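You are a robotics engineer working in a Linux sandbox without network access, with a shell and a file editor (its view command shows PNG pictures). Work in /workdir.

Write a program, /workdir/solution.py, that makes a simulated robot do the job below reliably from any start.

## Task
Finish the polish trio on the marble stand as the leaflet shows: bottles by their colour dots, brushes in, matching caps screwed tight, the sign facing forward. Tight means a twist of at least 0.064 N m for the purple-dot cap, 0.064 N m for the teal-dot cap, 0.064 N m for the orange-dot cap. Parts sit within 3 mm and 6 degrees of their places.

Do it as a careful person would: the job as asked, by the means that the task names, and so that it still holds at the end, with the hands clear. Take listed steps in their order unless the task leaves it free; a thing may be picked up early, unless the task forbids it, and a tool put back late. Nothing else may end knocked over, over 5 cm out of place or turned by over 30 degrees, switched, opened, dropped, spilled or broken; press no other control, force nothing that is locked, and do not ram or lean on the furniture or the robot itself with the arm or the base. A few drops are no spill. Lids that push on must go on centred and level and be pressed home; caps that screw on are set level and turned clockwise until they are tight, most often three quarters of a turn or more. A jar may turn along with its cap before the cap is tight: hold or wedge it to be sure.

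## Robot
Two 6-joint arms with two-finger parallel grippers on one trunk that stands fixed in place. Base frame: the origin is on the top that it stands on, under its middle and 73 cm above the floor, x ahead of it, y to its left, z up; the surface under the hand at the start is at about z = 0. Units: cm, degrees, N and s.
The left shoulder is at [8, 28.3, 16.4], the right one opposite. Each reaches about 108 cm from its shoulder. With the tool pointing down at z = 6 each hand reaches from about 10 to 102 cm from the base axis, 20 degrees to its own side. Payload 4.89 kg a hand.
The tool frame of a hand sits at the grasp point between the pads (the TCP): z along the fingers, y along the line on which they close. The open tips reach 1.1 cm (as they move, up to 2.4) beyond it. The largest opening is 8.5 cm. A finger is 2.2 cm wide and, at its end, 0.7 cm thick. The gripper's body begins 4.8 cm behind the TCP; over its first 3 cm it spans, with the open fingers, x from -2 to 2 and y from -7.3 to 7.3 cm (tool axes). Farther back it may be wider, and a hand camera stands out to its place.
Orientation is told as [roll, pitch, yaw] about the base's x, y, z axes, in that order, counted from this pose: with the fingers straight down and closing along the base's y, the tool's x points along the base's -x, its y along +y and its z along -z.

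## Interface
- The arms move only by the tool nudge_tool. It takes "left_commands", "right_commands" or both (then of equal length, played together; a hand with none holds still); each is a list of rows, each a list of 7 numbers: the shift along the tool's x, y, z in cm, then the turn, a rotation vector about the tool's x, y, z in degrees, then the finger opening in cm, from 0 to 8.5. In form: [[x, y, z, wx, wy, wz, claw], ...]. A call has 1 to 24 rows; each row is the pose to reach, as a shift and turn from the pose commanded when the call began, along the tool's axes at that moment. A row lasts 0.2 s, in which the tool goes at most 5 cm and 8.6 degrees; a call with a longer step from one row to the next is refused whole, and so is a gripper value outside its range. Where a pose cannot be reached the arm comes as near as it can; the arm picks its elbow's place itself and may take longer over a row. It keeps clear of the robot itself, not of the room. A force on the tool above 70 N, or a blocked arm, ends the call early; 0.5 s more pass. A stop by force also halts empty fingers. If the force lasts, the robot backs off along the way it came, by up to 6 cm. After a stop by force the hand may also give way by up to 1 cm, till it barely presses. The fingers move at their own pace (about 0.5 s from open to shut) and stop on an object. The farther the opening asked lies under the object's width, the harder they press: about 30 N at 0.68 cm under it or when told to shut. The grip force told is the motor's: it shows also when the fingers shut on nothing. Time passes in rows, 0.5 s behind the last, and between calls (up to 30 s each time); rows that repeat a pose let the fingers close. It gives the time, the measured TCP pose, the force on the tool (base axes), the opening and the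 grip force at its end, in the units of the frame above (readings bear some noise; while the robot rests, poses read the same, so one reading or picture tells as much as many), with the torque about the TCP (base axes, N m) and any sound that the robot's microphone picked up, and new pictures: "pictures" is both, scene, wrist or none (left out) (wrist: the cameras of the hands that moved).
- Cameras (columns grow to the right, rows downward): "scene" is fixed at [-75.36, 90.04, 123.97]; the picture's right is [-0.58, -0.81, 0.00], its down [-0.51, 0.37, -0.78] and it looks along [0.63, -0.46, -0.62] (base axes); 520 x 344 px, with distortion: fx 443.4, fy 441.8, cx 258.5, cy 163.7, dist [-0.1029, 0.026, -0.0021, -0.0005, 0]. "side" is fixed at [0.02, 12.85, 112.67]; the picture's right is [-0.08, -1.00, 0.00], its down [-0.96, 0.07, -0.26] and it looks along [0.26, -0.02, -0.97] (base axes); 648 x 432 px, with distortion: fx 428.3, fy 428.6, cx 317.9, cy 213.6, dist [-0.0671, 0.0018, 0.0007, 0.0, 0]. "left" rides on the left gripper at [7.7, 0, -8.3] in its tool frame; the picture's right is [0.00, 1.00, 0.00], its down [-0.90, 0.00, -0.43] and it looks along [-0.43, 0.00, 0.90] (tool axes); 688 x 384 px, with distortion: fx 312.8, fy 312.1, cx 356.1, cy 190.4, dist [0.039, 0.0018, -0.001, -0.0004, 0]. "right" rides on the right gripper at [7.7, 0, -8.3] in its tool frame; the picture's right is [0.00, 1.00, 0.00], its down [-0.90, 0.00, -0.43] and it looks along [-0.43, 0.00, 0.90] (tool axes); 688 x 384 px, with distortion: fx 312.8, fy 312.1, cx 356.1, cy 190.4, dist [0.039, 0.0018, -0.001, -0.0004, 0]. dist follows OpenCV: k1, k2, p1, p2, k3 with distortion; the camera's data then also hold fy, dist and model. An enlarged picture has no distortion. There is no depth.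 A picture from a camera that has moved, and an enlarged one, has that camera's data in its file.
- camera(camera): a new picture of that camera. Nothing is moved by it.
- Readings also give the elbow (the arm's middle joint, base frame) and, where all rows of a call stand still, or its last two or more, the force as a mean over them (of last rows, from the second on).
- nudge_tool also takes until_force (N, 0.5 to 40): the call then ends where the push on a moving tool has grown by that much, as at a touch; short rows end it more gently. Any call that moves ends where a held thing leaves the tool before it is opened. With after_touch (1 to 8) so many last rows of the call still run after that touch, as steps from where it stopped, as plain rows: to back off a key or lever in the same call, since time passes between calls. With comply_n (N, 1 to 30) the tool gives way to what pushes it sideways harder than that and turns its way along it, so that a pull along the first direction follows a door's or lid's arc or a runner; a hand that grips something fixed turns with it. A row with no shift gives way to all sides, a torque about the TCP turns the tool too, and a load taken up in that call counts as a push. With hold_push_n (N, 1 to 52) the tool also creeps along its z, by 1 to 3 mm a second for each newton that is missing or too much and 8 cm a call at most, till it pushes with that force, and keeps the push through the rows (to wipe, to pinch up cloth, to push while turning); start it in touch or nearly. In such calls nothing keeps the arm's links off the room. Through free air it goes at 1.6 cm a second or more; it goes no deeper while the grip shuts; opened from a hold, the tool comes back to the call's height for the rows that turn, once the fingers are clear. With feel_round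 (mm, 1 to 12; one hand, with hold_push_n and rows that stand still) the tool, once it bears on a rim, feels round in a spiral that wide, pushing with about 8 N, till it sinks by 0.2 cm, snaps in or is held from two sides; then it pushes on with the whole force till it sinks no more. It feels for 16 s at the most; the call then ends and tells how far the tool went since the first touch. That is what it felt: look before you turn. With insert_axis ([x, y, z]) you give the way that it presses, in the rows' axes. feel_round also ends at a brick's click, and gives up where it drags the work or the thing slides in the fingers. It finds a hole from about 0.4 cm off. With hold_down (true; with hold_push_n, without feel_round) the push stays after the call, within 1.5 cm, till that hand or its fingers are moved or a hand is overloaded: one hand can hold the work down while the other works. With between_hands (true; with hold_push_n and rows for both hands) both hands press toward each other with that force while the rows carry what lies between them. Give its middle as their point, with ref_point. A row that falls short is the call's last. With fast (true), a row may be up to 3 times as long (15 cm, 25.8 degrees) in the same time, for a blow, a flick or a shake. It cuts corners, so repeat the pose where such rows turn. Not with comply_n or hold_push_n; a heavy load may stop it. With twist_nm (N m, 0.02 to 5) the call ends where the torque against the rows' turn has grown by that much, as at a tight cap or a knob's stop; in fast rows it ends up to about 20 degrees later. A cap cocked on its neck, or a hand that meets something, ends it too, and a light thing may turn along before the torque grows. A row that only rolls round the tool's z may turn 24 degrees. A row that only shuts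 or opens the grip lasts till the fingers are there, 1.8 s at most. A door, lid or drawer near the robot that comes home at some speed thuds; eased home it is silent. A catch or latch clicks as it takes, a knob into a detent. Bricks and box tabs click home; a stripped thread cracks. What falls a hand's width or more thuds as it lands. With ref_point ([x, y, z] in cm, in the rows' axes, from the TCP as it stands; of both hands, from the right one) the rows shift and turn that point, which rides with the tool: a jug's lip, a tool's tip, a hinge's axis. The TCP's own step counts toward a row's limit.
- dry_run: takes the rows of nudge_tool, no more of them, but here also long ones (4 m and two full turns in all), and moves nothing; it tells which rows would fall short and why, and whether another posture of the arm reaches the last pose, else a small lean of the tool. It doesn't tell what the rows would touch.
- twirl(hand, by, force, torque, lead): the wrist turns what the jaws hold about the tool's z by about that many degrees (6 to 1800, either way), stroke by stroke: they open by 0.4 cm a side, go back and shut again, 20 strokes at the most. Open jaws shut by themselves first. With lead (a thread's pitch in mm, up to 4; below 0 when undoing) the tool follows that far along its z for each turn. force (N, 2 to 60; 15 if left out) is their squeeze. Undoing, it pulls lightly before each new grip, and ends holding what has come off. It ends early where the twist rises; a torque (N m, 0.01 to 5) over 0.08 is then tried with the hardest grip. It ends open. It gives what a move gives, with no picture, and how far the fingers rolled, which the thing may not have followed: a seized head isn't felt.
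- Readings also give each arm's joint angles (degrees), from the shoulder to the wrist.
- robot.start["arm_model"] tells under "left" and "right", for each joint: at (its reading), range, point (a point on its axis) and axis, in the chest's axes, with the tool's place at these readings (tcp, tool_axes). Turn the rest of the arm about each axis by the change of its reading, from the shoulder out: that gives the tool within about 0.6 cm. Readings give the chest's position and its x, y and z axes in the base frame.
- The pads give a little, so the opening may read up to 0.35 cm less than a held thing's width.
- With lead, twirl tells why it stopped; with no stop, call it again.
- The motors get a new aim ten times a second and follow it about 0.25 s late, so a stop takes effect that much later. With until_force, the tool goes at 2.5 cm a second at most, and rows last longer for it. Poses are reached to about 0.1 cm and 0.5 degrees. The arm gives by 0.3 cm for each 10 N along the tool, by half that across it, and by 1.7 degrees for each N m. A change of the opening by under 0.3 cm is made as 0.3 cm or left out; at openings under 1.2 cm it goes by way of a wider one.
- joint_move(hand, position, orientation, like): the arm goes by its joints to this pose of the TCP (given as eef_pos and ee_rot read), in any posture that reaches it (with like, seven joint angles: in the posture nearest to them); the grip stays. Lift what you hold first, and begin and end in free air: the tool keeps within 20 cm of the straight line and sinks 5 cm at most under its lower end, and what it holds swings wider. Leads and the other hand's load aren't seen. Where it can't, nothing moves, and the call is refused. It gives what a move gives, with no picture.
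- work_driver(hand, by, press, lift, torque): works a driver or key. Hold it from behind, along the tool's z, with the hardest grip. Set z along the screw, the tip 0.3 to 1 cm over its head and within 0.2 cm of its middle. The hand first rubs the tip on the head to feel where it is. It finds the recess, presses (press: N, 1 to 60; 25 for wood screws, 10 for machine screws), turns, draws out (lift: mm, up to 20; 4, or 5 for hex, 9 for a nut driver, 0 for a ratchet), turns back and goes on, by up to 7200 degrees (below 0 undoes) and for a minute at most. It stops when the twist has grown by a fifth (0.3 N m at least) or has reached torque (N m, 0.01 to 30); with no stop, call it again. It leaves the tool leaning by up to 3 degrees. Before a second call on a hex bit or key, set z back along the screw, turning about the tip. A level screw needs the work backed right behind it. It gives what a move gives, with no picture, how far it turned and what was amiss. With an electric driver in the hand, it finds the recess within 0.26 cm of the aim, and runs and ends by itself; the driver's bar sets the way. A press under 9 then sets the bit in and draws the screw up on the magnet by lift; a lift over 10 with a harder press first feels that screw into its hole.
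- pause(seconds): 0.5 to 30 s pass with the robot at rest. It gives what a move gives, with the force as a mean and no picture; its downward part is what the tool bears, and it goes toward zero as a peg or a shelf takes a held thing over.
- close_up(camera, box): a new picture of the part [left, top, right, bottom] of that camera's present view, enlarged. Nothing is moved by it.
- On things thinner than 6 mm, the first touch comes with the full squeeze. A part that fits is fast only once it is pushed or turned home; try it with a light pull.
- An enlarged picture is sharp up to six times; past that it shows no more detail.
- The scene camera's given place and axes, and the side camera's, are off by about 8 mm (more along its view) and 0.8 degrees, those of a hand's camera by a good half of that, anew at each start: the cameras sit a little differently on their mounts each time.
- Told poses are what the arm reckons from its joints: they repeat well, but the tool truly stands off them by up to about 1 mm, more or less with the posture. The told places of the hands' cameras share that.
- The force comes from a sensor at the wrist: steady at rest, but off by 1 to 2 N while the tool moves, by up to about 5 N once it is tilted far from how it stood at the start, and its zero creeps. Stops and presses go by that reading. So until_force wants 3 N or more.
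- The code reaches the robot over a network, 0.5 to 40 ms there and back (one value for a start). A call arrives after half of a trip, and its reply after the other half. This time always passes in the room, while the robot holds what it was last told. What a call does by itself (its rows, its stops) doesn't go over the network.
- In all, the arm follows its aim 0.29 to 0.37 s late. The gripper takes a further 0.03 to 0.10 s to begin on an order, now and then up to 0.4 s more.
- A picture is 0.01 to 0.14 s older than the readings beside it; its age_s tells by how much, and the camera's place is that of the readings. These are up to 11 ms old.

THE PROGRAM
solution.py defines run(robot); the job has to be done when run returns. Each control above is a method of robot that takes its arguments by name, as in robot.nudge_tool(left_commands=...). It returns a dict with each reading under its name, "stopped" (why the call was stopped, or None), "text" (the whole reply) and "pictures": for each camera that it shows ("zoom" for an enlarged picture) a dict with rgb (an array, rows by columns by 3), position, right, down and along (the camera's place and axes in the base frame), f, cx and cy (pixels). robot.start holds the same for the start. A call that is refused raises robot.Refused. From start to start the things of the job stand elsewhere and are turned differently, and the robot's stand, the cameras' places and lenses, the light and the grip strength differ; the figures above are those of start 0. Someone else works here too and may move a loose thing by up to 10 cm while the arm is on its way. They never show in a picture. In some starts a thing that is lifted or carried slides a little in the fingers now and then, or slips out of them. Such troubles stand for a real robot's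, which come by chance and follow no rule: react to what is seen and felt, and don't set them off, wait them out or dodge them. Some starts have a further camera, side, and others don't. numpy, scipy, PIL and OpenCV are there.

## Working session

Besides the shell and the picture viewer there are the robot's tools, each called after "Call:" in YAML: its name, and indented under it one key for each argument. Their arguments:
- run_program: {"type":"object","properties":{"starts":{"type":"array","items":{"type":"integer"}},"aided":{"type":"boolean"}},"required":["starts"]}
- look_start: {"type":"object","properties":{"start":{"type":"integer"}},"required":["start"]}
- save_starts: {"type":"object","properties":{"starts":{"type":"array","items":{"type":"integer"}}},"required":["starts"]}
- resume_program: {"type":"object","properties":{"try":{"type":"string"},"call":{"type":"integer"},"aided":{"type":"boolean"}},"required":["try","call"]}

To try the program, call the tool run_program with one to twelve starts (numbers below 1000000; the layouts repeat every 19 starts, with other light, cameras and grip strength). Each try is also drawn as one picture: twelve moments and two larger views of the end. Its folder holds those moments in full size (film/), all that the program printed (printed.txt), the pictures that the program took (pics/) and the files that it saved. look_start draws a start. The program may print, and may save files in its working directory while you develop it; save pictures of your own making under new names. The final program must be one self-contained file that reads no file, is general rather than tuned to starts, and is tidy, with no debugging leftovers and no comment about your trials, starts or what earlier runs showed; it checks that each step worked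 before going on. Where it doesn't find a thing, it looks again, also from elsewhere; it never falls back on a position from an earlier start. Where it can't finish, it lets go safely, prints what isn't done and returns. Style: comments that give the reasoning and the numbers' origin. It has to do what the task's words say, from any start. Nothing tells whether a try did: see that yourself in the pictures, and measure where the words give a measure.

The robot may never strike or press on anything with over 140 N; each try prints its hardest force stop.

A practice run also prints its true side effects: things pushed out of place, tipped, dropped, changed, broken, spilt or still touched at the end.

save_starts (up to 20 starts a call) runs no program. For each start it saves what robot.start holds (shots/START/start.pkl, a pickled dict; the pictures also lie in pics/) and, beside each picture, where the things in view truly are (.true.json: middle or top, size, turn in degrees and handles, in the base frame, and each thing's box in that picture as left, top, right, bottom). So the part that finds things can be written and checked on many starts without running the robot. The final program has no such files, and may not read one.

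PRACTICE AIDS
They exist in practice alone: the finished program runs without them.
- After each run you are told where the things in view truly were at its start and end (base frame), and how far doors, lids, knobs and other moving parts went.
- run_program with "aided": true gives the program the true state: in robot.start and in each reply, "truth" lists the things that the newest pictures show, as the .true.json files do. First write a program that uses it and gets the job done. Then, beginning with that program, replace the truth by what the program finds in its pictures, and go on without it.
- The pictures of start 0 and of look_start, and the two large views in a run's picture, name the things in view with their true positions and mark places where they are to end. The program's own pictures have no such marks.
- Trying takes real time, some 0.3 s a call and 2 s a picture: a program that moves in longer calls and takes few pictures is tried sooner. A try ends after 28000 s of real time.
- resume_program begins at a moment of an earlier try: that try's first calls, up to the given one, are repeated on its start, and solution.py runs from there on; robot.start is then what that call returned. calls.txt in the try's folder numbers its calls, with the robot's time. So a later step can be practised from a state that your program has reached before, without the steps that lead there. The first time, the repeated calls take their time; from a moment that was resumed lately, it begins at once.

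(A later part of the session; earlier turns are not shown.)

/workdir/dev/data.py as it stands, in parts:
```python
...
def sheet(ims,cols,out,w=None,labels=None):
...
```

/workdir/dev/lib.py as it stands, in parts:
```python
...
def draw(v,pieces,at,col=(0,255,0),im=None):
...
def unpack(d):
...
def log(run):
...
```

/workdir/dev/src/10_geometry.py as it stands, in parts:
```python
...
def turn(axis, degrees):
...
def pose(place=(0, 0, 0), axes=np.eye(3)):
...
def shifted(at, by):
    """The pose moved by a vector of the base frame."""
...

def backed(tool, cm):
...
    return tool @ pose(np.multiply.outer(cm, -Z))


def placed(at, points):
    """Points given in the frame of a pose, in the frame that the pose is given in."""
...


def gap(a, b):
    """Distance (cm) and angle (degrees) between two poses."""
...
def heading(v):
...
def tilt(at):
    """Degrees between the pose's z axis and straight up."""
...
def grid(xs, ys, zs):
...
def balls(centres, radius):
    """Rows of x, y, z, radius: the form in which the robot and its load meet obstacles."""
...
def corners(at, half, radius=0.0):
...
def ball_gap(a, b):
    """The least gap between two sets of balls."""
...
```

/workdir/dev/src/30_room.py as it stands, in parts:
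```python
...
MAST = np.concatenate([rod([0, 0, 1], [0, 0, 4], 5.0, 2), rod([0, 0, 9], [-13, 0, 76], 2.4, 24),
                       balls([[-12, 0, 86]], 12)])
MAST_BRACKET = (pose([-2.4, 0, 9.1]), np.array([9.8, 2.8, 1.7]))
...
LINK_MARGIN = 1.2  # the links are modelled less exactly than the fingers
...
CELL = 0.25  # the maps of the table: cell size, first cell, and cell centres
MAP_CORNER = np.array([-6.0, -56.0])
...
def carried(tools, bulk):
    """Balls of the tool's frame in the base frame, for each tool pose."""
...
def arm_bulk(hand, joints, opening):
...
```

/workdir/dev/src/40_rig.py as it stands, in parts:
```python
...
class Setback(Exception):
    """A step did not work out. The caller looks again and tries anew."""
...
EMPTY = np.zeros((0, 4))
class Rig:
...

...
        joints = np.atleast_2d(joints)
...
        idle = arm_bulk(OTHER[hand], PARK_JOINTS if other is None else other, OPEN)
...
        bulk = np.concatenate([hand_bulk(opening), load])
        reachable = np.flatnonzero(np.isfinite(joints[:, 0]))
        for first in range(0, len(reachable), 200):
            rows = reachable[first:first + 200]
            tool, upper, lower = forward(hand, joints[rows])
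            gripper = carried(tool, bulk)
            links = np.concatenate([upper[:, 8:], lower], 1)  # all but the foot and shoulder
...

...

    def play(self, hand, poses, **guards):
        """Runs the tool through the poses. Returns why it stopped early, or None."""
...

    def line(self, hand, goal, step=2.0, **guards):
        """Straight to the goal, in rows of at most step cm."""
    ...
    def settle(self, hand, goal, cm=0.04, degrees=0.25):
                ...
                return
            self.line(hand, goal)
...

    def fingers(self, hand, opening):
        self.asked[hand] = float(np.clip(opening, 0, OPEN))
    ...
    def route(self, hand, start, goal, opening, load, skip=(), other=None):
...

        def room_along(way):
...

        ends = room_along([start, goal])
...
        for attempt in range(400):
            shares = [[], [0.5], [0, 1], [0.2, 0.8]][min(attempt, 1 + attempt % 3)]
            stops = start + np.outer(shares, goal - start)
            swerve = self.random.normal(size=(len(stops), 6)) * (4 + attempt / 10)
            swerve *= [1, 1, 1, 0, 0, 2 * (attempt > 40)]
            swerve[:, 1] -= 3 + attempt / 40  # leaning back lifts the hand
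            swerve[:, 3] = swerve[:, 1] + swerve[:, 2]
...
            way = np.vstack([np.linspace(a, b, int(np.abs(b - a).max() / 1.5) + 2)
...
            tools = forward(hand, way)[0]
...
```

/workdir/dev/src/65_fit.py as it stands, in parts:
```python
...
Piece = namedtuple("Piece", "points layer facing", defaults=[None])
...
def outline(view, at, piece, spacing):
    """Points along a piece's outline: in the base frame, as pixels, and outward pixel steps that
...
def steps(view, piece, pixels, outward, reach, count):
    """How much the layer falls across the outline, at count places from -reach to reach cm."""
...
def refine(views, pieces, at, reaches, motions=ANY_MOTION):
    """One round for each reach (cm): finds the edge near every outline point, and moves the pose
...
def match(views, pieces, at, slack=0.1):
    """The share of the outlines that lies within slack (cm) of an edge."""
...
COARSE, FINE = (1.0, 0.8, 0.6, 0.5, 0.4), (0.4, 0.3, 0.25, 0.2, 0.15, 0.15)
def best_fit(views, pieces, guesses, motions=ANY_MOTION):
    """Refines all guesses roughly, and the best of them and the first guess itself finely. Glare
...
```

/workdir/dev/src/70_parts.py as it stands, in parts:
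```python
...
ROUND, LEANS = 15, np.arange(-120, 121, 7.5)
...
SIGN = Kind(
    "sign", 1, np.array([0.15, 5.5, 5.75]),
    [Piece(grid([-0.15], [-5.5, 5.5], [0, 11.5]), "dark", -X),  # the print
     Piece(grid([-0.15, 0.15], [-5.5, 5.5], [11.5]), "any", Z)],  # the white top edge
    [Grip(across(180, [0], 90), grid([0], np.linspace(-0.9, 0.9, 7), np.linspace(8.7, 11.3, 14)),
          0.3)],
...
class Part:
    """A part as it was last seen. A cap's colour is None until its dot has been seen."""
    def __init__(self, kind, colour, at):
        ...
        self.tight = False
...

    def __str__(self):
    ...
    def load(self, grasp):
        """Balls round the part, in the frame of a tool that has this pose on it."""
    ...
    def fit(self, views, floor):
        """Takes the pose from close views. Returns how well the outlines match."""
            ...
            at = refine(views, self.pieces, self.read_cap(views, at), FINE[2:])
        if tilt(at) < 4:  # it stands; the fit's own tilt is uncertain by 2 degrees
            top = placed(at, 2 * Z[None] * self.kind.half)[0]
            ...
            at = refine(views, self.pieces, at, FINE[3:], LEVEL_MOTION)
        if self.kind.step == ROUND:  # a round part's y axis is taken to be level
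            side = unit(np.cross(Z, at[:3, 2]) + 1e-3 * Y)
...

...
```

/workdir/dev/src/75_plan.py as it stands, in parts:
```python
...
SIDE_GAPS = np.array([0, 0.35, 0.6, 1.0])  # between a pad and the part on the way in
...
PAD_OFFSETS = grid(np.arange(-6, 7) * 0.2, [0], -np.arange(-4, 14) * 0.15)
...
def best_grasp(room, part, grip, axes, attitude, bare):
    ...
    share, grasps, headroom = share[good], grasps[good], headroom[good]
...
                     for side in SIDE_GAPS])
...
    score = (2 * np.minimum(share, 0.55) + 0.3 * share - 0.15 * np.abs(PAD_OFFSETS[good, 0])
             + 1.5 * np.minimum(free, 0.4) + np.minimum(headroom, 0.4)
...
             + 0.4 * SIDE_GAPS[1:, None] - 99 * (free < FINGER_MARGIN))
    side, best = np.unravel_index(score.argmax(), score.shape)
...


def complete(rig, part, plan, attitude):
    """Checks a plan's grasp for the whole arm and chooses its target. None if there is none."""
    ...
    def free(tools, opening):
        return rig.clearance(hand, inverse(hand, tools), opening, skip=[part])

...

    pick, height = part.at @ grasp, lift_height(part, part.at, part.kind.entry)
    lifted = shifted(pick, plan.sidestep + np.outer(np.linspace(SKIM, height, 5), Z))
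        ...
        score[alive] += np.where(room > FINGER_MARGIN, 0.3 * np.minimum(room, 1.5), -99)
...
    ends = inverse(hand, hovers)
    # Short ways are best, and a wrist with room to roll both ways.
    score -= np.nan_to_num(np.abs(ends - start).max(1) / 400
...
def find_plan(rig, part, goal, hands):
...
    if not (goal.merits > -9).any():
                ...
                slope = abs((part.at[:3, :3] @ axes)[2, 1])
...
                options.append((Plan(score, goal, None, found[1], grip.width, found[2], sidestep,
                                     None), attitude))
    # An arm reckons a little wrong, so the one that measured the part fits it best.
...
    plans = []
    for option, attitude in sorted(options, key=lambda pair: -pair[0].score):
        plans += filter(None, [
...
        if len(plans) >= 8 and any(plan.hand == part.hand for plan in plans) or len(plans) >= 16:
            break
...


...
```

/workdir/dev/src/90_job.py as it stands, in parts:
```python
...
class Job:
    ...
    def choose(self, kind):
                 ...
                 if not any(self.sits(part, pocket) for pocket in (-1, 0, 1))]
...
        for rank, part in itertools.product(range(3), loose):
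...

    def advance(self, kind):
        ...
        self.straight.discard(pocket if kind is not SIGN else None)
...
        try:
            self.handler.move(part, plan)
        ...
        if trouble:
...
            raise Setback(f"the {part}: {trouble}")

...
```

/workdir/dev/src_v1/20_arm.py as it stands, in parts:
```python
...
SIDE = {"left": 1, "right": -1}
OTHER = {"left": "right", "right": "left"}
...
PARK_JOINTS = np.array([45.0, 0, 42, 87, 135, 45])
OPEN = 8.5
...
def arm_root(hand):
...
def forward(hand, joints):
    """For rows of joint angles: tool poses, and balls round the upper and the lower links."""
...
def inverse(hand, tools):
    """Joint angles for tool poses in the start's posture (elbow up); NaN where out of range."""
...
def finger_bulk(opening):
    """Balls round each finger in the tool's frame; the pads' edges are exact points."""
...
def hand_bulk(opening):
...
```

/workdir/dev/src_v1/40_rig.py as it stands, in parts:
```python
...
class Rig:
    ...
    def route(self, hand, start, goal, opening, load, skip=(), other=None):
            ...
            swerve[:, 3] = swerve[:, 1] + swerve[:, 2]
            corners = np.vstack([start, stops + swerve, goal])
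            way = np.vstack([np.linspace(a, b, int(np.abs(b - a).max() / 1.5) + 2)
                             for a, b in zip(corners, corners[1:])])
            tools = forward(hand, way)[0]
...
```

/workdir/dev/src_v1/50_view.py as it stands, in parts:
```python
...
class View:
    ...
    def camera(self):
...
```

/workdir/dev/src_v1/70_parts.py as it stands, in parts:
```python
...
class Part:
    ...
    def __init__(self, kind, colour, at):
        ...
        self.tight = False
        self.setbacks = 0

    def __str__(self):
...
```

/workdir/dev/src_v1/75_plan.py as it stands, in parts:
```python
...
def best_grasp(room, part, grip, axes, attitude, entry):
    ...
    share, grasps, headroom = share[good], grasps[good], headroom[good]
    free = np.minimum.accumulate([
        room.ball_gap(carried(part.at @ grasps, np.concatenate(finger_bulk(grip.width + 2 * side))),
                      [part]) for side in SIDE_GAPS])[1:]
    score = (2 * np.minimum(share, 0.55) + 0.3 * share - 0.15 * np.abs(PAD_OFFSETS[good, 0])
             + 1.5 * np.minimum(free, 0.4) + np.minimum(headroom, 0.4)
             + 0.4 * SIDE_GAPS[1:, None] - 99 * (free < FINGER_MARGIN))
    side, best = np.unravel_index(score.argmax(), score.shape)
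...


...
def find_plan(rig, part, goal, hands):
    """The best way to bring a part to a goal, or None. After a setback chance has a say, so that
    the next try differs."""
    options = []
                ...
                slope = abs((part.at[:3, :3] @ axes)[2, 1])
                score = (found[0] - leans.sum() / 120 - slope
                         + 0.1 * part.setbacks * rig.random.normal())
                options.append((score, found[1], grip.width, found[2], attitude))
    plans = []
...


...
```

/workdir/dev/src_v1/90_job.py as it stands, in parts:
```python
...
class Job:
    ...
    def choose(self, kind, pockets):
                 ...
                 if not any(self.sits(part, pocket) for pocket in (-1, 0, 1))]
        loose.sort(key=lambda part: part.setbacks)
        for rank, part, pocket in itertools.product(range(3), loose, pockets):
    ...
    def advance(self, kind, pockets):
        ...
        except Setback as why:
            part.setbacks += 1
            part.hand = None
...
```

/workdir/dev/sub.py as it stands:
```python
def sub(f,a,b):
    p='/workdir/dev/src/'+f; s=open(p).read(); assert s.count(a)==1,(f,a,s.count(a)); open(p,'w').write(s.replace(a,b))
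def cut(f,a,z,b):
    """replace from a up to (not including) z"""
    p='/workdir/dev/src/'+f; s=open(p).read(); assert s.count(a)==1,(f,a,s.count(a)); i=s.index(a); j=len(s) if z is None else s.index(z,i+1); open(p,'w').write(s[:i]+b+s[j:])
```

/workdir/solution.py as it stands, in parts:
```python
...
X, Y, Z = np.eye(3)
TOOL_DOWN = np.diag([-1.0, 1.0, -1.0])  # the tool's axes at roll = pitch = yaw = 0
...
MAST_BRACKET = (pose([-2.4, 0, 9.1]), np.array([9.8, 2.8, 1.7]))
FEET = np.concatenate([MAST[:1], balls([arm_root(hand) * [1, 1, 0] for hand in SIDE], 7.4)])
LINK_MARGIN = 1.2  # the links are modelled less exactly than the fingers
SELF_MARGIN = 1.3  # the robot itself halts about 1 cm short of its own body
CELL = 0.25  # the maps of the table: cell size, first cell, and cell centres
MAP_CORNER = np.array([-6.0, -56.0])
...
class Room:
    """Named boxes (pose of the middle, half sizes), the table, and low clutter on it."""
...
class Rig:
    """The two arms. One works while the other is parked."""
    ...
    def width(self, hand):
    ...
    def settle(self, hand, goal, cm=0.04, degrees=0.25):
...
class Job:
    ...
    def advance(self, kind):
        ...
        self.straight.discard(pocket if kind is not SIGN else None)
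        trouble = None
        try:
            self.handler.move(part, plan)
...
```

```bash
cd /workdir; cat > dev/t.py <<'E'
exec(open('dev/sub.py').read())
# --- self-avoidance of the robot
sub('30_room.py','''FEET = np.concatenate([MAST[:1], balls([arm_root(hand) * [1, 1, 0] for hand in SIDE], 7.4)])
LINK_MARGIN = 1.2  # the links are modelled less exactly than the fingers
SELF_MARGIN = 1.3  # the robot itself halts about 1 cm short of its own body
''','''ARM_FEET = balls([[*arm_root(hand)[:2], z] for hand in SIDE for z in (0, 4)], 7.4)
FEET = np.concatenate([MAST[:1], ARM_FEET])
LINK_MARGIN = 1.2  # the links are modelled less exactly than the fingers
# The robot halts short of its own body: by dry_run, at gaps of 1 to 3.4 cm between these balls.
SELF_MARGIN, SURE_SELF_MARGIN = 1.3, 3.4
''')
cut('40_rig.py','    def clearance(','    def play(','''    def gaps(self, hand, joints, opening, load=EMPTY, skip=(), other=None):
        """For rows of joint angles, the gaps (cm) to the room and to the robot's own body; -9 for
        rows out of reach. The other arm counts as parked unless its joints are given."""
        joints = np.atleast_2d(joints)
        to_room, to_self = np.full((2, len(joints)), -9.0)
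        idle = arm_bulk(OTHER[hand], PARK_JOINTS if other is None else other, OPEN)
        body = np.concatenate([idle[idle[:, 3] > 1], MAST, ARM_FEET])
        bulk = np.concatenate([hand_bulk(opening), load])
        reachable = np.flatnonzero(np.isfinite(joints[:, 0]))
        for first in range(0, len(reachable), 200):
            rows = reachable[first:first + 200]
            tool, upper, lower = forward(hand, joints[rows])
            gripper = carried(tool, bulk)
            links = np.concatenate([upper[:, 8:], lower], 1)  # all but the foot and shoulder
            to_room[rows] = np.minimum(self.room.ball_gap(gripper, skip),
                                       self.room.ball_gap(links, skip) - LINK_MARGIN)
            to_self[rows] = np.min([ball_gap(np.concatenate([gripper, links], 1), body),
                                    ball_gap(np.concatenate([gripper, lower[:, 11:]], 1), upper),
                                    ball_gap(gripper, lower[:, :15])], 0)
        return to_room, to_self

    def clearance(self, *arguments, **options):
        """The room that is left (cm), for the arguments of gaps."""
        to_room, to_self = self.gaps(*arguments, **options)
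        return np.minimum(to_room, to_self - SELF_MARGIN)

''')
sub('40_rig.py','''            self.line(hand, goal)

    def fingers''','''            self.line(hand, goal)
        if gap(self.tool(hand), goal)[0] > 0.25:
            raise Setback("the arm fell short")

    def fingers''')
cut('40_rig.py','        ends = room_along([start, goal])','            corners = np.vstack','''        ends = room_along([start, goal])
        end_tools = forward(hand, [start, goal])[0]
        for attempt in range(400):
            shares = [[], [0.5], [0, 1], [0.2, 0.8]][min(attempt, 1 + attempt % 3)]
            stops = start + np.outer(shares, goal - start)
            swerve = self.random.normal(size=(len(stops), 6)) * (4 + attempt / 10)
            swerve *= [1, 1, 1, 0, 0, 2 * (attempt > 40)]
            swerve[:, 1] -= 3 + attempt / 40  # leaning back lifts the hand
            swerve[:, 3] = swerve[:, 1] + swerve[:, 2]
            if attempt % 6 == 1:  # out of a nook the way is straight up, or back along the fingers
                up, back = self.random.uniform(0, 14, (2, 2))
                out = inverse(hand, shifted(backed(end_tools, back), np.outer(up, Z)))
                swerve = np.nan_to_num(out - stops)
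''')
sub('40_rig.py','''            corners = np.vstack([start, stops + swerve, goal])
            way = np.vstack([np.linspace(a, b, int(np.abs(b - a).max() / 1.5) + 2)
                             for a, b in zip(corners, corners[1:])])''','''            bends = np.vstack([start, stops + swerve, goal])
            way = np.vstack([np.linspace(a, b, int(np.abs(b - a).max() / 1.5) + 2)
                             for a, b in zip(bends, bends[1:])])''')
sub('75_plan.py','''def backed(tool, cm):
    return tool @ pose(np.multiply.outer(cm, -Z))


''','')
sub('10_geometry.py','''def placed(at''','''def backed(tool, cm):
    """The tool's pose drawn back along its fingers."""
    return tool @ pose(np.multiply.outer(cm, -Z))


def placed(at''')
sub('75_plan.py','''    free = np.minimum.accumulate([
        room.ball_gap(carried(part.at @ grasps, np.concatenate(finger_bulk(grip.width + 2 * side))),
                      [part]) for side in SIDE_GAPS])[1:]
    score = (2 * np.minimum(share, 0.55) + 0.3 * share - 0.15 * np.abs(PAD_OFFSETS[good, 0])
             + 1.5 * np.minimum(free, 0.4) + np.minimum(headroom, 0.4)
''','''    jaws = np.array([carried(part.at @ grasps, np.concatenate(finger_bulk(grip.width + 2 * side)))
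                     for side in SIDE_GAPS])
    free = np.minimum.accumulate(room.ball_gap(jaws, [part]))[1:]
    score = (2 * np.minimum(share, 0.55) + 0.3 * share - 0.15 * np.abs(PAD_OFFSETS[good, 0])
             + 1.5 * np.minimum(free, 0.4) + np.minimum(headroom, 0.4)
             + np.minimum(ball_gap(jaws[1:], ARM_FEET) - SURE_SELF_MARGIN, 0)
''')
sub('75_plan.py','''        return rig.clearance(hand, inverse(hand, tools), opening, skip=[part])

''','''        return rig.clearance(hand, inverse(hand, tools), opening, skip=[part])

    def risk(tools):
        """That the robot halts short of its own body."""
        to_self = rig.gaps(hand, inverse(hand, tools), plan.opening)[1]
        return 0.6 * np.maximum(SURE_SELF_MARGIN - to_self, 0)

''')
sub('75_plan.py','''    ends = inverse(hand, hovers)
''','''    score[alive] -= risk(tools[alive]) + risk(pick)
    ends = inverse(hand, hovers)
''')
sub('75_plan.py','''    """The best way to bring a part to a goal, or None. After a setback chance has a say, so that
    the next try differs."""''','''    """The best way to bring a part to a goal, or None. It shuns what has failed before."""''')
sub('75_plan.py','''                score = (found[0] - leans.sum() / 120 - slope
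                         + 0.1 * part.setbacks * rig.random.normal())
''','''                tried = sum(np.exp(-(cm / 6) ** 2 - (degrees / 30) ** 2) for cm, degrees in (
                    gap(part.at @ found[1], tool) for _, tool in part.failures))
                score = found[0] - leans.sum() / 120 - slope - 0.8 * tried
''')
sub('75_plan.py','''    plans = []
    for option''','''    # An arm reckons a little wrong, so the one that measured the part fits it best.
    favour = {hand: 0.5 * (hand == part.hand) - 0.3 * sum(hand == used for used, _ in part.failures)
              for hand in hands}
    plans = []
    for option''')
sub('75_plan.py','''        # An arm reckons a little wrong, so the one that measured the part fits it best.
        plans += filter(None, [complete(rig, part, option._replace(
            hand=hand, score=option.score + 0.5 * (hand == part.hand)), attitude)
            for hand in hands])
''','''        plans += filter(None, [
            complete(rig, part, option._replace(hand=hand, score=option.score + favour[hand]),
                     attitude) for hand in hands])
''')
sub('70_parts.py','''        self.setbacks = 0
''','''        self.failures = []  # the hand and the tool's pose of each grasp that led to a setback
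''')
sub('90_job.py','loose.sort(key=lambda part: part.setbacks)','loose.sort(key=lambda part: len(part.failures))')
sub('90_job.py','''        trouble = None
        try:''','''        trouble, tool = None, part.at @ plan.grasp
        try:''')
sub('90_job.py','part.setbacks += 1','part.failures.append((hand, tool))')
E
python3 dev/t.py; cat > dev/t2.py <<'E'
exec(open('dev/lib.py').read())
rows=[]
for d in sorted(glob.glob('runs/017_start*')):
    for e in pickle.load(open(d+'/log.pkl','rb')):
        if e.get('tag')!='fit' or e['kind']!='sign' or not e['true'] or e['true']['tilt']>0 or e['q']<.8: continue
        V=[unpack(v) for v in e['views']]; t=e['true']; c=np.array(t['centre']); seated=c[2]>7
        at=pose([c[0],c[1],1.4 if seated else .6],turn(Z,heading(e['at'][:3,0]) if abs((heading(e['at'][:3,0])-t['yaw']-90+180)%360-180)>1 else t['yaw']+90))
        r={}
        for v in V:
            for pi,p in enumerate(SIGN.pieces):
                f=outline(v,at,p,.15)
                if not f: continue
                pts,pix,outw=f; fall=steps(v,p,pix,outw,.3,31); k=(fall.argmax(1)-15)*.6/31
                loc=(pts-at[:3,3])@at[:3,:3]
                for n,m in dict(side=(abs(loc[:,1])>5.49)&(loc[:,2]<11.3),top_f=(loc[:,2]>11.49)&(abs(loc[:,1])<5.3)&(loc[:,0]<0),top_b=(loc[:,2]>11.49)&(abs(loc[:,1])<5.3)&(loc[:,0]>0),bot=loc[:,2]<.01).items():
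                    if m.sum()>5: r.setdefault((pi,n),[]).append((np.median(k[m]),np.median(fall.max(1)[m])))
        rows.append(r)
        if len(rows)==3: sheet([draw(v,SIGN.pieces,at) for v in V[:2]],2,'dev/a.png')
        print(d[9:],seated,{k:np.mean(x,0).round(2).tolist() for k,x in r.items()},c-(e['at'][:3,3]+5.75*e['at'][:3,2]),t.get('size'))
E
python3 dev/t2.py | cut -c1-200
```

```text
start22 False {(0, 'side'): [-0.01, 0.48], (0, 'top_f'): [0.04, 0.6], (1, 'top_f'): [-0.04, 2.17], (1, 'top_b'): [-0.16, 2.18]} [-0.14  0.08  0.12] [11.0, 0.3, 11.5]
start22 True {(0, 'side'): [-0.04, 0.58], (0, 'top_f'): [0.03, 0.63], (1, 'top_f'): [-0.03, 2.12], (1, 'top_b'): [-0.19, 2.1]} [-0.1  -0.02  0.1 ] [11.0, 0.3, 11.5]
start23 False {(0, 'side'): [-0.06, 0.44], (0, 'top_f'): [-0.03, 0.52], (1, 'top_f'): [0.03, 1.92], (1, 'top_b'): [-0.23, 1.92]} [-0.06  0.11  0.16] [11.0, 0.3, 11.5]
start25 False {(0, 'side'): [-0.07, 0.35], (0, 'top_f'): [-0.07, 0.46], (1, 'top_f'): [0.06, 1.72], (1, 'top_b'): [-0.28, 1.67]} [ 0.03 -0.04  0.1 ] [11.0, 0.3, 11.5]
start25 False {(0, 'side'): [-0.07, 0.36], (0, 'top_f'): [-0.08, 0.47], (1, 'top_f'): [0.06, 1.76], (1, 'top_b'): [-0.28, 1.65]} [ 0.02 -0.04  0.11] [11.0, 0.3, 11.5]
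start25 False {(0, 'side'): [-0.08, 0.37], (0, 'top_f'): [-0.08, 0.47], (1, 'top_f'): [0.07, 1.76], (1, 'top_b'): [-0.28, 1.6]} [ 0.06 -0.01  0.07] [11.0, 0.3, 11.5]
start25 True {(0, 'side'): [-0.05, 0.44], (0, 'top_f'): [-0.09, 0.5], (1, 'top_f'): [0.07, 1.79], (1, 'top_b'): [-0.28, 1.65]} [0.02 0.07 0.13] [11.0, 0.3, 11.5]
start26 False {(0, 'side'): [-0.04, 0.42], (0, 'top_f'): [-0.03, 0.49], (1, 'top_f'): [0.02, 1.84], (1, 'top_b'): [-0.21, 1.85]} [-0.14 -0.05  0.19] [11.0, 0.3, 11.5]
start26 True {(0, 'side'): [-0.06, 0.48], (0, 'top_f'): [-0.03, 0.51], (1, 'top_f'): [0.03, 1.83], (1, 'top_b'): [-0.24, 1.81]} [-0.1   0.02  0.19] [11.0, 0.3, 11.5]
start27 False {(0, 'side'): [-0.03, 0.44], (0, 'top_f'): [-0.13, 0.52], (1, 'top_f'): [0.11, 1.94], (1, 'top_b'): [-0.28, 1.39]} [ 0.08 -0.03  0.13] [11.0, 0.3, 11.5]
start27 True {(0, 'side'): [-0.02, 0.48], (0, 'top_f'): [-0.15, 0.51], (1, 'top_f'): [0.13, 1.86], (1, 'top_b'): [-0.29, 1.13]} [0.06 0.   0.16] [11.0, 0.3, 11.5]
start28 False {(0, 'side'): [-0.07, 0.37], (0, 'top_f'): [0.03, 0.46], (1, 'top_f'): [-0.02, 1.76], (1, 'top_b'): [-0.2, 1.76]} [-0.09  0.1   0.13] [11.0, 0.3, 11.5]
start28 False {(0, 'side'): [-0.06, 0.37], (0, 'top_f'): [0.03, 0.46], (1, 'top_f'): [-0.03, 1.77], (1, 'top_b'): [-0.19, 1.77]} [-0.08  0.05  0.11] [11.0, 0.3, 11.5]
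start28 False {(0, 'side'): [-0.05, 0.38], (0, 'top_f'): [0.01, 0.46], (1, 'top_f'): [-0.01, 1.76], (1, 'top_b'): [-0.21, 1.77]} [-0.05 -0.02  0.08] [11.0, 0.3, 11.5]
start28 True {(0, 'side'): [-0.08, 0.46], (0, 'top_f'): [0.05, 0.51], (1, 'top_f'): [-0.04, 1.83], (1, 'top_b'): [-0.17, 1.82]} [-0.11  0.12  0.1 ] [11.0, 0.3, 11.5]
start31 False {(0, 'side'): [-0.04, 0.43], (0, 'top_f'): [0.03, 0.53], (1, 'top_f'): [-0.03, 1.96], (1, 'top_b'): [-0.17, 1.95]} [-0.09  0.09  0.1 ] [11.0, 0.3, 11.5]
start31 True {(0, 'side'): [-0.05, 0.51], (0, 'top_f'): [0.0, 0.59], (1, 'top_f'): [-0.01, 1.99], (1, 'top_b'): [-0.2, 1.98]} [-0.08 -0.03  0.11] [11.0, 0.3, 11.5]
start32 False {(0, 'side'): [-0.06, 0.47], (0, 'top_f'): [-0.08, 0.53], (1, 'top_f'): [0.07, 1.95], (1, 'top_b'): [-0.26, 1.88]} [0.03 0.02 0.12] [11.0, 0.3, 11.5]
start32 False {(0, 'side'): [-0.06, 0.45], (0, 'top_f'): [-0.08, 0.52], (1, 'top_f'): [0.08, 1.97], (1, 'top_b'): [-0.27, 1.9]} [-0.02  0.03  0.17] [11.0, 0.3, 11.5]
start32 False {(0, 'side'): [-0.05, 0.47], (0, 'top_f'): [-0.07, 0.53], (1, 'top_f'): [0.06, 1.93], (1, 'top_b'): [-0.26, 1.93]} [0.   0.04 0.13] [11.0, 0.3, 11.5]
start32 False {(0, 'side'): [-0.07, 0.46], (0, 'top_f'): [-0.08, 0.52], (1, 'top_f'): [0.07, 1.96], (1, 'top_b'): [-0.26, 1.96]} [-0.07  0.04  0.2 ] [11.0, 0.3, 11.5]
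start32 False {(0, 'side'): [-0.05, 0.46], (0, 'top_f'): [-0.08, 0.53], (1, 'top_f'): [0.07, 1.94], (1, 'top_b'): [-0.26, 1.93]} [-0.03  0.03  0.17] [11.0, 0.3, 11.5]
start32 False {(0, 'side'): [-0.06, 0.47], (0, 'top_f'): [-0.1, 0.54], (1, 'top_f'): [0.08, 1.95], (1, 'top_b'): [-0.28, 1.9]} [-0.    0.06  0.17] [11.0, 0.3, 11.5]
start32 False {(0, 'side'): [-0.06, 0.47], (0, 'top_f'): [-0.1, 0.53], (1, 'top_f'): [0.08, 1.93], (1, 'top_b'): [-0.28, 1.86]} [0.03 0.05 0.13] [11.0, 0.3, 11.5]
start32 False {(0, 'side'): [-0.05, 0.46], (0, 'top_f'): [-0.09, 0.53], (1, 'top_f'): [0.07, 1.94], (1, 'top_b'): [-0.28, 1.92]} [-0.02  0.06  0.17] [11.0, 0.3, 11.5]
start34 False {(0, 'side'): [-0.01, 0.45], (0, 'top_f'): [-0.05, 0.56], (1, 'top_f'): [0.05, 2.12], (1, 'top_b'): [-0.25, 2.05]} [0.02 0.11 0.1 ] [11.0, 0.3, 11.5]
start34 True {(0, 'side'): [-0.06, 0.55], (0, 'top_f'): [-0.01, 0.59], (1, 'top_f'): [0.01, 2.08], (1, 'top_b'): [-0.22, 2.05]} [-0.07  0.05  0.13] [11.0, 0.3, 11.5]
start35 False {(0, 'side'): [-0.06, 0.45], (0, 'top_f'): [0.02, 0.52], (1, 'top_f'): [-0.02, 1.94], (1, 'top_b'): [-0.18, 1.94]} [ 0.08 -0.06 -0.05] [11.0, 0.3, 11.5]
start35 False {(0, 'side'): [-0.04, 0.44], (0, 'top_f'): [0.02, 0.53], (1, 'top_f'): [-0.02, 1.97], (1, 'top_b'): [-0.18, 1.97]} [-0.16  0.03  0.16] [11.0, 0.3, 11.5]
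start35 True {(0, 'side'): [-0.08, 0.5], (0, 'top_f'): [0.07, 0.54], (1, 'top_f'): [-0.06, 1.97], (1, 'top_b'): [-0.15, 1.96]} [-0.17  0.06  0.13] [11.0, 0.3, 11.5]
start36 False {(0, 'side'): [-0.01, 0.48], (0, 'top_f'): [-0.07, 0.56], (1, 'top_f'): [0.06, 2.11], (1, 'top_b'): [-0.28, 2.11]} [-0.03  0.04  0.17] [11.0, 0.3, 11.5]
start36 False {(0, 'side'): [-0.08, 0.37], (0, 'top_f'): [-0.1, 0.45], (1, 'top_f'): [0.08, 1.69], (1, 'top_b'): [-0.28, 1.52]} [0.04 0.08 0.12] [11.0, 0.3, 11.5]
start36 False {(0, 'side'): [-0.03, 0.48], (0, 'top_f'): [-0.08, 0.56], (1, 'top_f'): [0.06, 2.12], (1, 'top_b'): [-0.28, 2.07]} [-0.    0.01  0.15] [11.0, 0.3, 11.5]
start36 False {(0, 'side'): [-0.04, 0.48], (0, 'top_f'): [-0.06, 0.57], (1, 'top_f'): [0.05, 2.15], (1, 'top_b'): [-0.26, 2.06]} [-0.   -0.    0.14] [11.0, 0.3, 11.5]
start37 False {(0, 'side'): [-0.05, 0.39], (0, 'top_f'): [-0.05, 0.5], (1, 'top_f'): [0.05, 1.87], (1, 'top_b'): [-0.26, 1.87]} [-0.02  0.07  0.15] [11.0, 0.3, 11.5]
start37 True {(0, 'side'): [-0.03, 0.51], (0, 'top_f'): [-0.04, 0.52], (1, 'top_f'): [0.03, 1.88], (1, 'top_b'): [-0.25, 1.87]} [-0.05  0.02  0.14] [11.0, 0.3, 11.5]
```

View /workdir/dev/a.png

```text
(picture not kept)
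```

```bash
cd /workdir; cat > dev/t2.py <<'E'
exec(open('dev/lib.py').read())
E=[];S=[]
for d in sorted(glob.glob('runs/017_start*')):
    for e in pickle.load(open(d+'/log.pkl','rb')):
        if e.get('tag')=='fit' and e['kind']=='sign' and e['true'] and e['q']>.8: E.append((d,e,[unpack(v) for v in e['views']]))
        if e.get('tag')=='stays' and e['kind']=='sign': S.append((d,e,unpack(e['views'][0])))
for hw,top in ((5.5,11.5),(5.45,11.5),(5.45,11.45),(5.43,11.48)):
    P=[Piece(grid([-0.15],[-hw,hw],[0,top]),'dark',-X)]; R=[]
    for d,e,V in E:
        at=best_fit(V,P,[e['guess']]); t=e['true']
        R.append(np.r_[np.array(t['centre'])-(at[:3,3]+5.75*at[:3,2]),tilt(at),t['tilt'],match(V,P,at)])
    R=np.array(R); print(hw,top,'mean',R[:,:3].mean(0),'std',R[:,:3].std(0),'max',abs(R[:,:3]).max(0),'tilt err',(R[:,3]-R[:,4]).mean().round(2),abs(R[:,3]-R[:,4]).max().round(2),R[:,5].min())
print(R[R[:,4]>0])
ims=[]
for d,e,v in S:
    P=[Piece(grid([-0.15],[-5.45,5.45],[0,11.5]),'dark',-X)]
    seen=refine([v],P,e['at'],FINE,np.vstack([v.camera[:3,:2],np.zeros((3,2))])); print(d[-2:],e['r'],'%.2f %.2f'%(gap(seen,e['at'])[0],match([v],P,seen)),end=' | ')
    if not e['r']: ims.append(draw(v,P,e['at']))
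sheet(ims,2,'dev/a.png',600)
E
python3 dev/t2.py | cut -c1-900
```

```text
5.5 11.5 mean [-0.05  0.04  0.12] std [0.07 0.05 0.05] max [0.21 0.13 0.21] tilt err 0.35 1.2 0.9663293155051079
5.45 11.5 mean [-0.01  0.02  0.1 ] std [0.07 0.03 0.04] max [0.18 0.08 0.17] tilt err 0.22 0.64 0.9859906693940521
5.45 11.45 mean [-0.01  0.02  0.05] std [0.07 0.03 0.04] max [0.18 0.08 0.12] tilt err 0.22 0.65 0.988161837347807
5.43 11.48 mean [-0.    0.01  0.07] std [0.07 0.03 0.04] max [0.17 0.08 0.14] tilt err 0.21 0.76 0.98785017379399
[[ 0.02  0.05  0.02  4.96  5.    1.  ]
 [-0.04 -0.02  0.05  2.05  2.    1.  ]
 [-0.08 -0.02  0.03  4.92  5.    1.  ]
 [-0.04  0.02  0.03  5.63  5.    1.  ]
 [-0.   -0.02  0.    5.37  5.    0.99]
 [-0.    0.06  0.12  2.1   2.    1.  ]
 [ 0.08  0.05 -0.02  2.53  2.    1.  ]
 [ 0.08  0.02  0.04  1.99  2.    0.99]
 [ 0.06  0.03  0.09  2.07  2.    1.  ]
 [-0.13  0.01  0.05  5.54  5.    1.  ]
 [-0.08  0.02  0.13  1.44  2.    1.  ]
 [-0.04 -0.01  0.01  8.32  8.    0.99]]
22 True 0.00 0.00 | 22 True 0.00 0.00 | 22 True 0.00 0.00 | 22 True 0.00 0.00 | 23 True 0.00 0.00 | 23 True 0.00 0.00 | 23 True 0.00 0.00 | 25 False 0.00 0.00 | 25 False 0.00 0.00 | 25 True 0.00 0.00 | 25 False 0.00 0.00 | 25 True 0.00 0.00 | 26 True 0.00 0.00 | 26 True 0.00 0.00 | 26 True 0.00 0.00 | 27 True 0.00 0.00 | 28 True 0.00 0.00 | 31 True 0.00 0.00 | 31 True 0.00 0.00 | 34 True 0.00 0.00 | 35 False 0.00 0.00 | 35 True 0.00 0.00 | 37 True 0.00 0.00 | 
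```

View /workdir/dev/a.png

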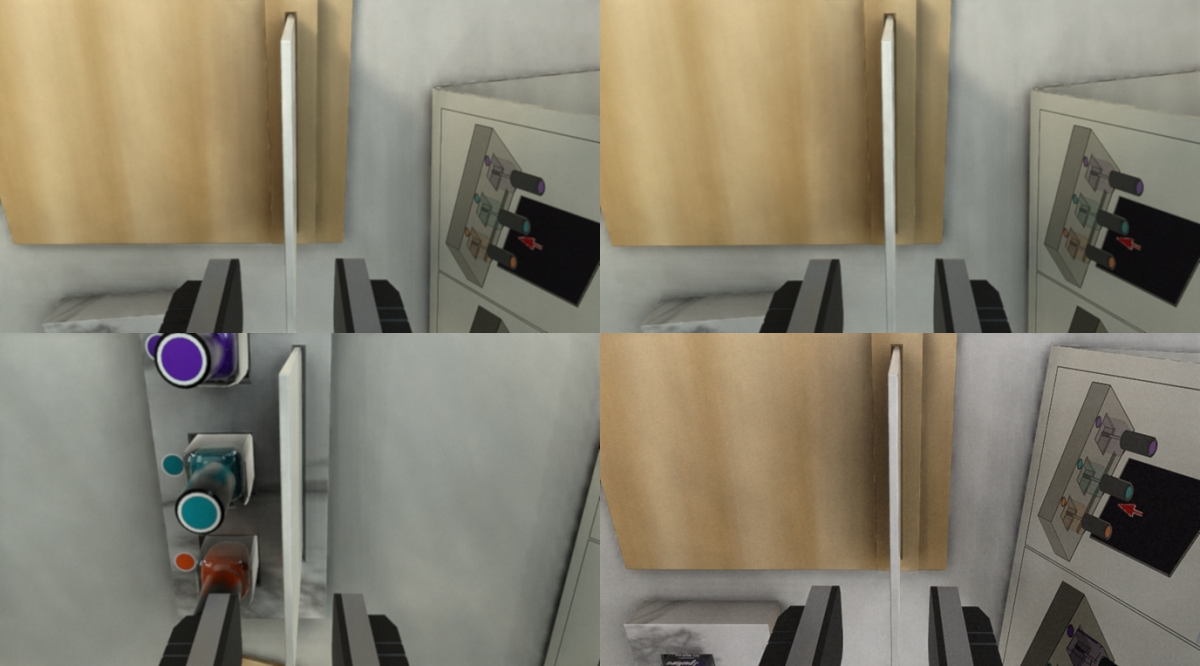

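```bash
cd /workdir; cat > dev/t.py <<'E'
exec(open('dev/sub.py').read())
sub('70_parts.py','''    [Piece(grid([-0.15], [-5.5, 5.5], [0, 11.5]), "dark", -X),  # the print
     Piece(grid([-0.15, 0.15], [-5.5, 5.5], [11.5]), "any", Z)],  # the white top edge''','''    [Piece(grid([-0.15], [-5.45, 5.45], [0, 11.45]), "dark", -X),  # the print
     Piece(grid([-0.15, 0.15], [-5.5, 5.5], [11.47]), "light", Z)],  # the white top edge''')
cut('70_parts.py','        if tilt(at) < 4:','        if self.kind.step == ROUND','''        # A tilt of up to 4 degrees is noise, and so is a greater one that matches hardly better
        # than none. Only the tall sign's tilt is measured to half a degree.
        if tilt(at) < 20 and self.kind is not SIGN:
            top = placed(at, 2 * Z[None] * self.kind.half)[0]
            upright = pose(top - 2 * Z * self.kind.half, turn(Z, heading(at[:3, 0])))
            upright = refine(views, self.pieces, upright, FINE, LEVEL_MOTION)
            loss = match(views, self.pieces, at) - match(views, self.pieces, upright)
            at = upright if tilt(at) < 4 or loss < 0.03 else at
''')
E
python3 dev/t.py; cat > dev/t2.py <<'E'
exec(open('dev/lib.py').read())
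E=[];S=[]
for d in sorted(glob.glob('runs/017_start*')):
    for e in pickle.load(open(d+'/log.pkl','rb')):
        if e.get('tag')=='fit' and e['kind']=='sign' and e['true'] and e['q']>.8: E.append((d,e,[unpack(v) for v in e['views']]))
        if e.get('tag')=='stays' and e['kind']=='sign': S.append((d,e,unpack(e['views'][0])))
R=[]; F={}
for d,e,V in E:
    p=Part(SIGN,None,e['guess']); q=p.fit(V,0); at=p.at; t=e['true']; F[d,e['n']]=at
    R.append(np.r_[np.array(t['centre'])-p.middle,tilt(at),t['tilt'],q])
R=np.array(R); print('mean',R[:,:3].mean(0),'std',R[:,:3].std(0),'max',abs(R[:,:3]).max(0),'tilt err',(R[:,3]-R[:,4]).mean().round(2),abs(R[:,3]-R[:,4]).max().round(2),R[:,5].min())
for d,e,v in S:
    at=F[max(k for k in F if k[0]==d and k[1]<e['n'])]
    seen=refine([v],SIGN.pieces,at,FINE,np.vstack([v.camera[:3,:2],np.zeros((3,2))])); print(d[-2:],e['r'],'%.2f %.2f'%(gap(seen,at)[0],match([v],SIGN.pieces,seen)),end=' | ')
E
python3 dev/t2.py | cut -c1-900
cat dev/src/*.py > solution.py; cat >> solution.py <<'E'

def run(robot):
    np.set_printoptions(precision=2, suppress=True, linewidth=200)
    rig = Rig(robot, Room()); h='left'; rng=np.random.default_rng(0)
    def tr():
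        T = robot.camera(camera=h)['truth']; t=[t for t in T if 'header' in t['name']][0]
        return '%.1f %.1f t%d'%(*t['centre'][:2],t['tilt'])
    home = rig.tool(h); print(home[:3,3], [t['centre'] for t in robot.camera(camera=h)['truth'] if 'marble' in t['name']])
    rig.asked[h] = 0
    home = pose(home[:3,3], turn(Z, round(heading(home[:3,0])/90)*90+180) @ TOOL_DOWN)
    for k in range(18):
        variant = k % 3; dx = [0, -.12, .12][k // 3 % 3]
        at = shifted(home, X*dx)
        if k:
            rig.fingers(h, 2.3); rig.line(h, home, .5); rig.fingers(h, 0)
        rig.line(h, shifted(home, Z*.8), .5); rig.settle(h, shifted(at, Z*.8))
        rig.line(h, shifted(at, -.5*Z), CREEP, until_force=TOUCH)
        f = rig.state[h+'_force']; a = tr()
        rig.fingers(h, 1.3); b = tr()
        if variant:
            rig.settle(h, at); rig.fingers(h, [0, .5, .7][variant]); w = rig.width(h); c = tr()
        else: c = ''; w = 0
        rig.line(h, shifted(at, Z*4), .3 if variant else 1)
        print(variant, dx, f, a, '|', b, '|', w, c, '|', tr())
E
sed -n 612,622p runs/017_start23/calls.txt
```

```text
mean [-0.01  0.02  0.05] std [0.07 0.03 0.05] max [0.17 0.08 0.15] tilt err 0.3 1.55 0.8020372633943128
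22 True 0.18 0.50 | 22 True 0.08 0.47 | 22 True 0.10 0.79 | 22 True 0.17 0.61 | 23 True 0.11 0.60 | 23 True 0.10 0.77 | 23 True 0.08 0.72 | 25 False 0.05 0.67 | 25 False 0.06 0.67 | 25 True 0.06 0.66 | 25 False 0.09 0.45 | 25 True 0.06 0.43 | 26 True 0.05 0.62 | 26 True 0.04 0.77 | 26 True 0.11 0.53 | 27 True 0.04 0.77 | 28 True 0.05 0.66 | 31 True 0.08 0.69 | 31 True 0.09 0.62 | 34 True 0.03 0.67 | 35 False 0.20 0.60 | 35 True 0.03 0.52 | 37 True 0.07 0.72 | 
612 1295.3 s camera
613 1299.4 s nudge_tool
614 1300.3 s nudge_tool
615 1301.2 s nudge_tool
616 1302.0 s nudge_tool
617 1305.2 s nudge_tool
618 1312.2 s nudge_tool
619 1312.3 s camera
620 1313.5 s nudge_tool
621 1315.4 s nudge_tool
622 1317.9 s nudge_tool
```

Call:
resume_program:
  try: "017_start23"
  call: 618
  aided: true

```text
start 23: the program ran to its end; ended at 1620 s after 272 calls; force stops 0; side effects: none; picture: runs/021_start23/film.png
truly, at the start (base frame, cm): open polish bottle middle [37.1, 11.2, 3.3], turned -168.0 degrees; polish brush middle [41.0, -20.8, 4.4], turned -95.0 degrees; open polish bottle middle [38.1, 19.7, 3.3], turned 65.0 degrees; open polish bottle middle [9.2, 1.0, 2.7], turned 149.0 degrees; header sign middle [42.6, 16.4, 6.4], turned -97.0 degrees; purple-dot cap middle [37.1, -19.6, 1.6], turned 149.0 degrees; teal-dot cap middle [13.1, -24.2, 1.0], turned 22.0 degrees; orange-dot cap middle [23.3, -39.7, 1.0], turned -86.0 degrees; leaflet middle [60.2, -15.7, 13.3], turned -84.0 degrees; swatch stick middle [39.9, 34.8, 1.8], turned -89.0 degrees; swatch stick middle [36.3, 34.8, 1.8], turned -90.0 degrees; swatch stick middle [32.6, 34.8, 1.8], turned -91.0 degrees; bottle board middle [35.7, 17.2, 1.3], turned -97.0 degrees; swatch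 stick middle [29.4, 34.8, 1.8], turned -89.0 degrees; stick rest middle [31.0, 35.0, 0.8], turned -90.0 degrees; knurled knob middle [38.5, 47.5, 0.7], turned -90.0 degrees
truly, at the end (base frame, cm): open polish bottle middle [29.8, 0.5, 4.1], turned 179.0 degrees; open polish bottle middle [29.8, -5.1, 4.1], turned -1.0 degrees; open polish bottle middle [29.9, -10.6, 4.1], turned 179.0 degrees; header sign middle [33.3, -5.0, 7.1], turned -90.0 degrees; purple-dot cap middle [29.8, 0.5, 7.5], turned -115.0 degrees; teal-dot cap middle [29.8, -5.1, 7.5], turned -47.0 degrees; orange-dot cap middle [29.9, -10.6, 7.5], turned -110.0 degrees; marble bottle stand middle [30.8, -5.0, 1.4], turned -90.0 degrees; brush rack middle [35.6, -24.5, 2.9], turned -95.0 degrees; bottle board middle [35.8, 17.2, 1.3], turned -97.0 degrees; leaflet middle [60.2, -15.7, 13.3], turned -84.0 degrees; swatch stick middle [32.6, 34.8, 1.8], turned -91.0 degrees; swatch stick middle [36.3, 34.8, 1.8], turned -90.0 degrees; swatch stick middle [29.4, 34.8, 1.8], turned -89.0 degrees; swatch stick middle [39.9, 34.8, 1.8], turned -89.0 degrees; swatch stick middle [25.8, 34.8, 1.8], turned -90.0 degrees
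[33.69 -5.04 12.16] [[30.9, -5.0, 1.4]]
0 0 [-0.5, 0.1, -0.3] 33.8 -4.9 t0 | 33.8 -4.9 t0 | 0  | 33.8 -4.9 t0
1 0 [0.8, -0.9, 0.0] 33.8 -5.0 t0 | 33.8 -5.0 t0 | 0.61 33.8 -5.0 t0 | 33.8 -5.0 t0
2 0 [0.6, 0.1, 0.3] 33.7 -5.0 t0 | 33.7 -5.0 t0 | 0.61 33.8 -5.0 t0 | 33.8 -5.0 t0
0 -0.12 [2.0, -0.8, -1.1] 33.7 -5.0 t1 | 33.8 -5.0 t0 | 0  | 33.7 -5.0 t0
1 -0.12 [1.6, 2.5, -0.4] 33.6 -5.0 t1 | 33.4 -5.0 t3 | 0.61 33.6 -5.0 t1 | 33.8 -5.0 t0
2 -0.12 [0.3, -0.3, 0.1] 33.7 -5.0 t1 | 33.4 -5.0 t4 | 0.61 33.7 -5.0 t0 | 33.8 -5.0 t0
0 0.12 [-2.4, -0.6, 0.6] 33.8 -5.0 t0 | 33.7 -5.0 t0 | 0  | 33.8 -5.0 t0
1 0.12 [-0.7, -0.3, -0.2] 33.8 -5.1 t0 | 33.8 -5.0 t0 | 0.61 33.8 -5.0 t0 | 33.8 -5.0 t0
2 0.12 [-1.6, -0.7, -0.6] 33.8 -5.0 t0 | 33.8 -5.0 t1 | 0.8 33.7 -5.0 t0 | 33.7 -5.0 t0
0 0 [-0.6, -1.4, -0.1] 33.7 -5.0 t0 | 33.8 -5.0 t0 | 0  | 33.7 -5.0 t0
1 0 [-0.2, -0.7, 0.0] 33.7 -5.0 t0 | 33.7 -5.0 t0 | 0.61 33.7 -5.0 t0 | 33.7 -5.0 t0
2 0 [-0.5, -1.2, 0.2] 33.7 -5.1 t0 | 33.9 -5.1 t2 | 0.8 33.9 -5.1 t2 | 33.8 -5.1 t0
0 -0.12 [2.8, 3.1, -0.6] 33.6 -5.1 t1 | 33.6 -5.1 t1 | 0  | 33.7 -5.1 t0
1 -0.12 [1.8, -1.0, -0.1] 33.6 -5.0 t1 | 33.7 -5.0 t1 | 0.61 33.7 -5.0 t0 | 33.7 -5.0 t0
2 -0.12 [2.0, 2.0, -0.6] 33.7 -5.1 t0 | 33.7 -5.1 t0 | 0.8 33.7 -5.1 t0 | 33.7 -5.1 t0
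0 0.12 [-1.6, -1.2, -0.5] 33.8 -5.0 t1 | 33.7 -5.0 t0 | 0  | 33.8 -5.0 t0
1 0.12 [-1.3, -1.1, -0.4] 33.8 -5.0 t0 | 33.8 -5.0 t0 | 0.61 33.8 -5.0 t0 | 34.2 -5.0 t5
2 0.12 [-1.1, -0.7, 0.5] 33.8 -5.0 t0 | 33.6 -5.0 t2 | 0.61 33.9 -5.0 t1 | 33.3 -5.0 t5
```

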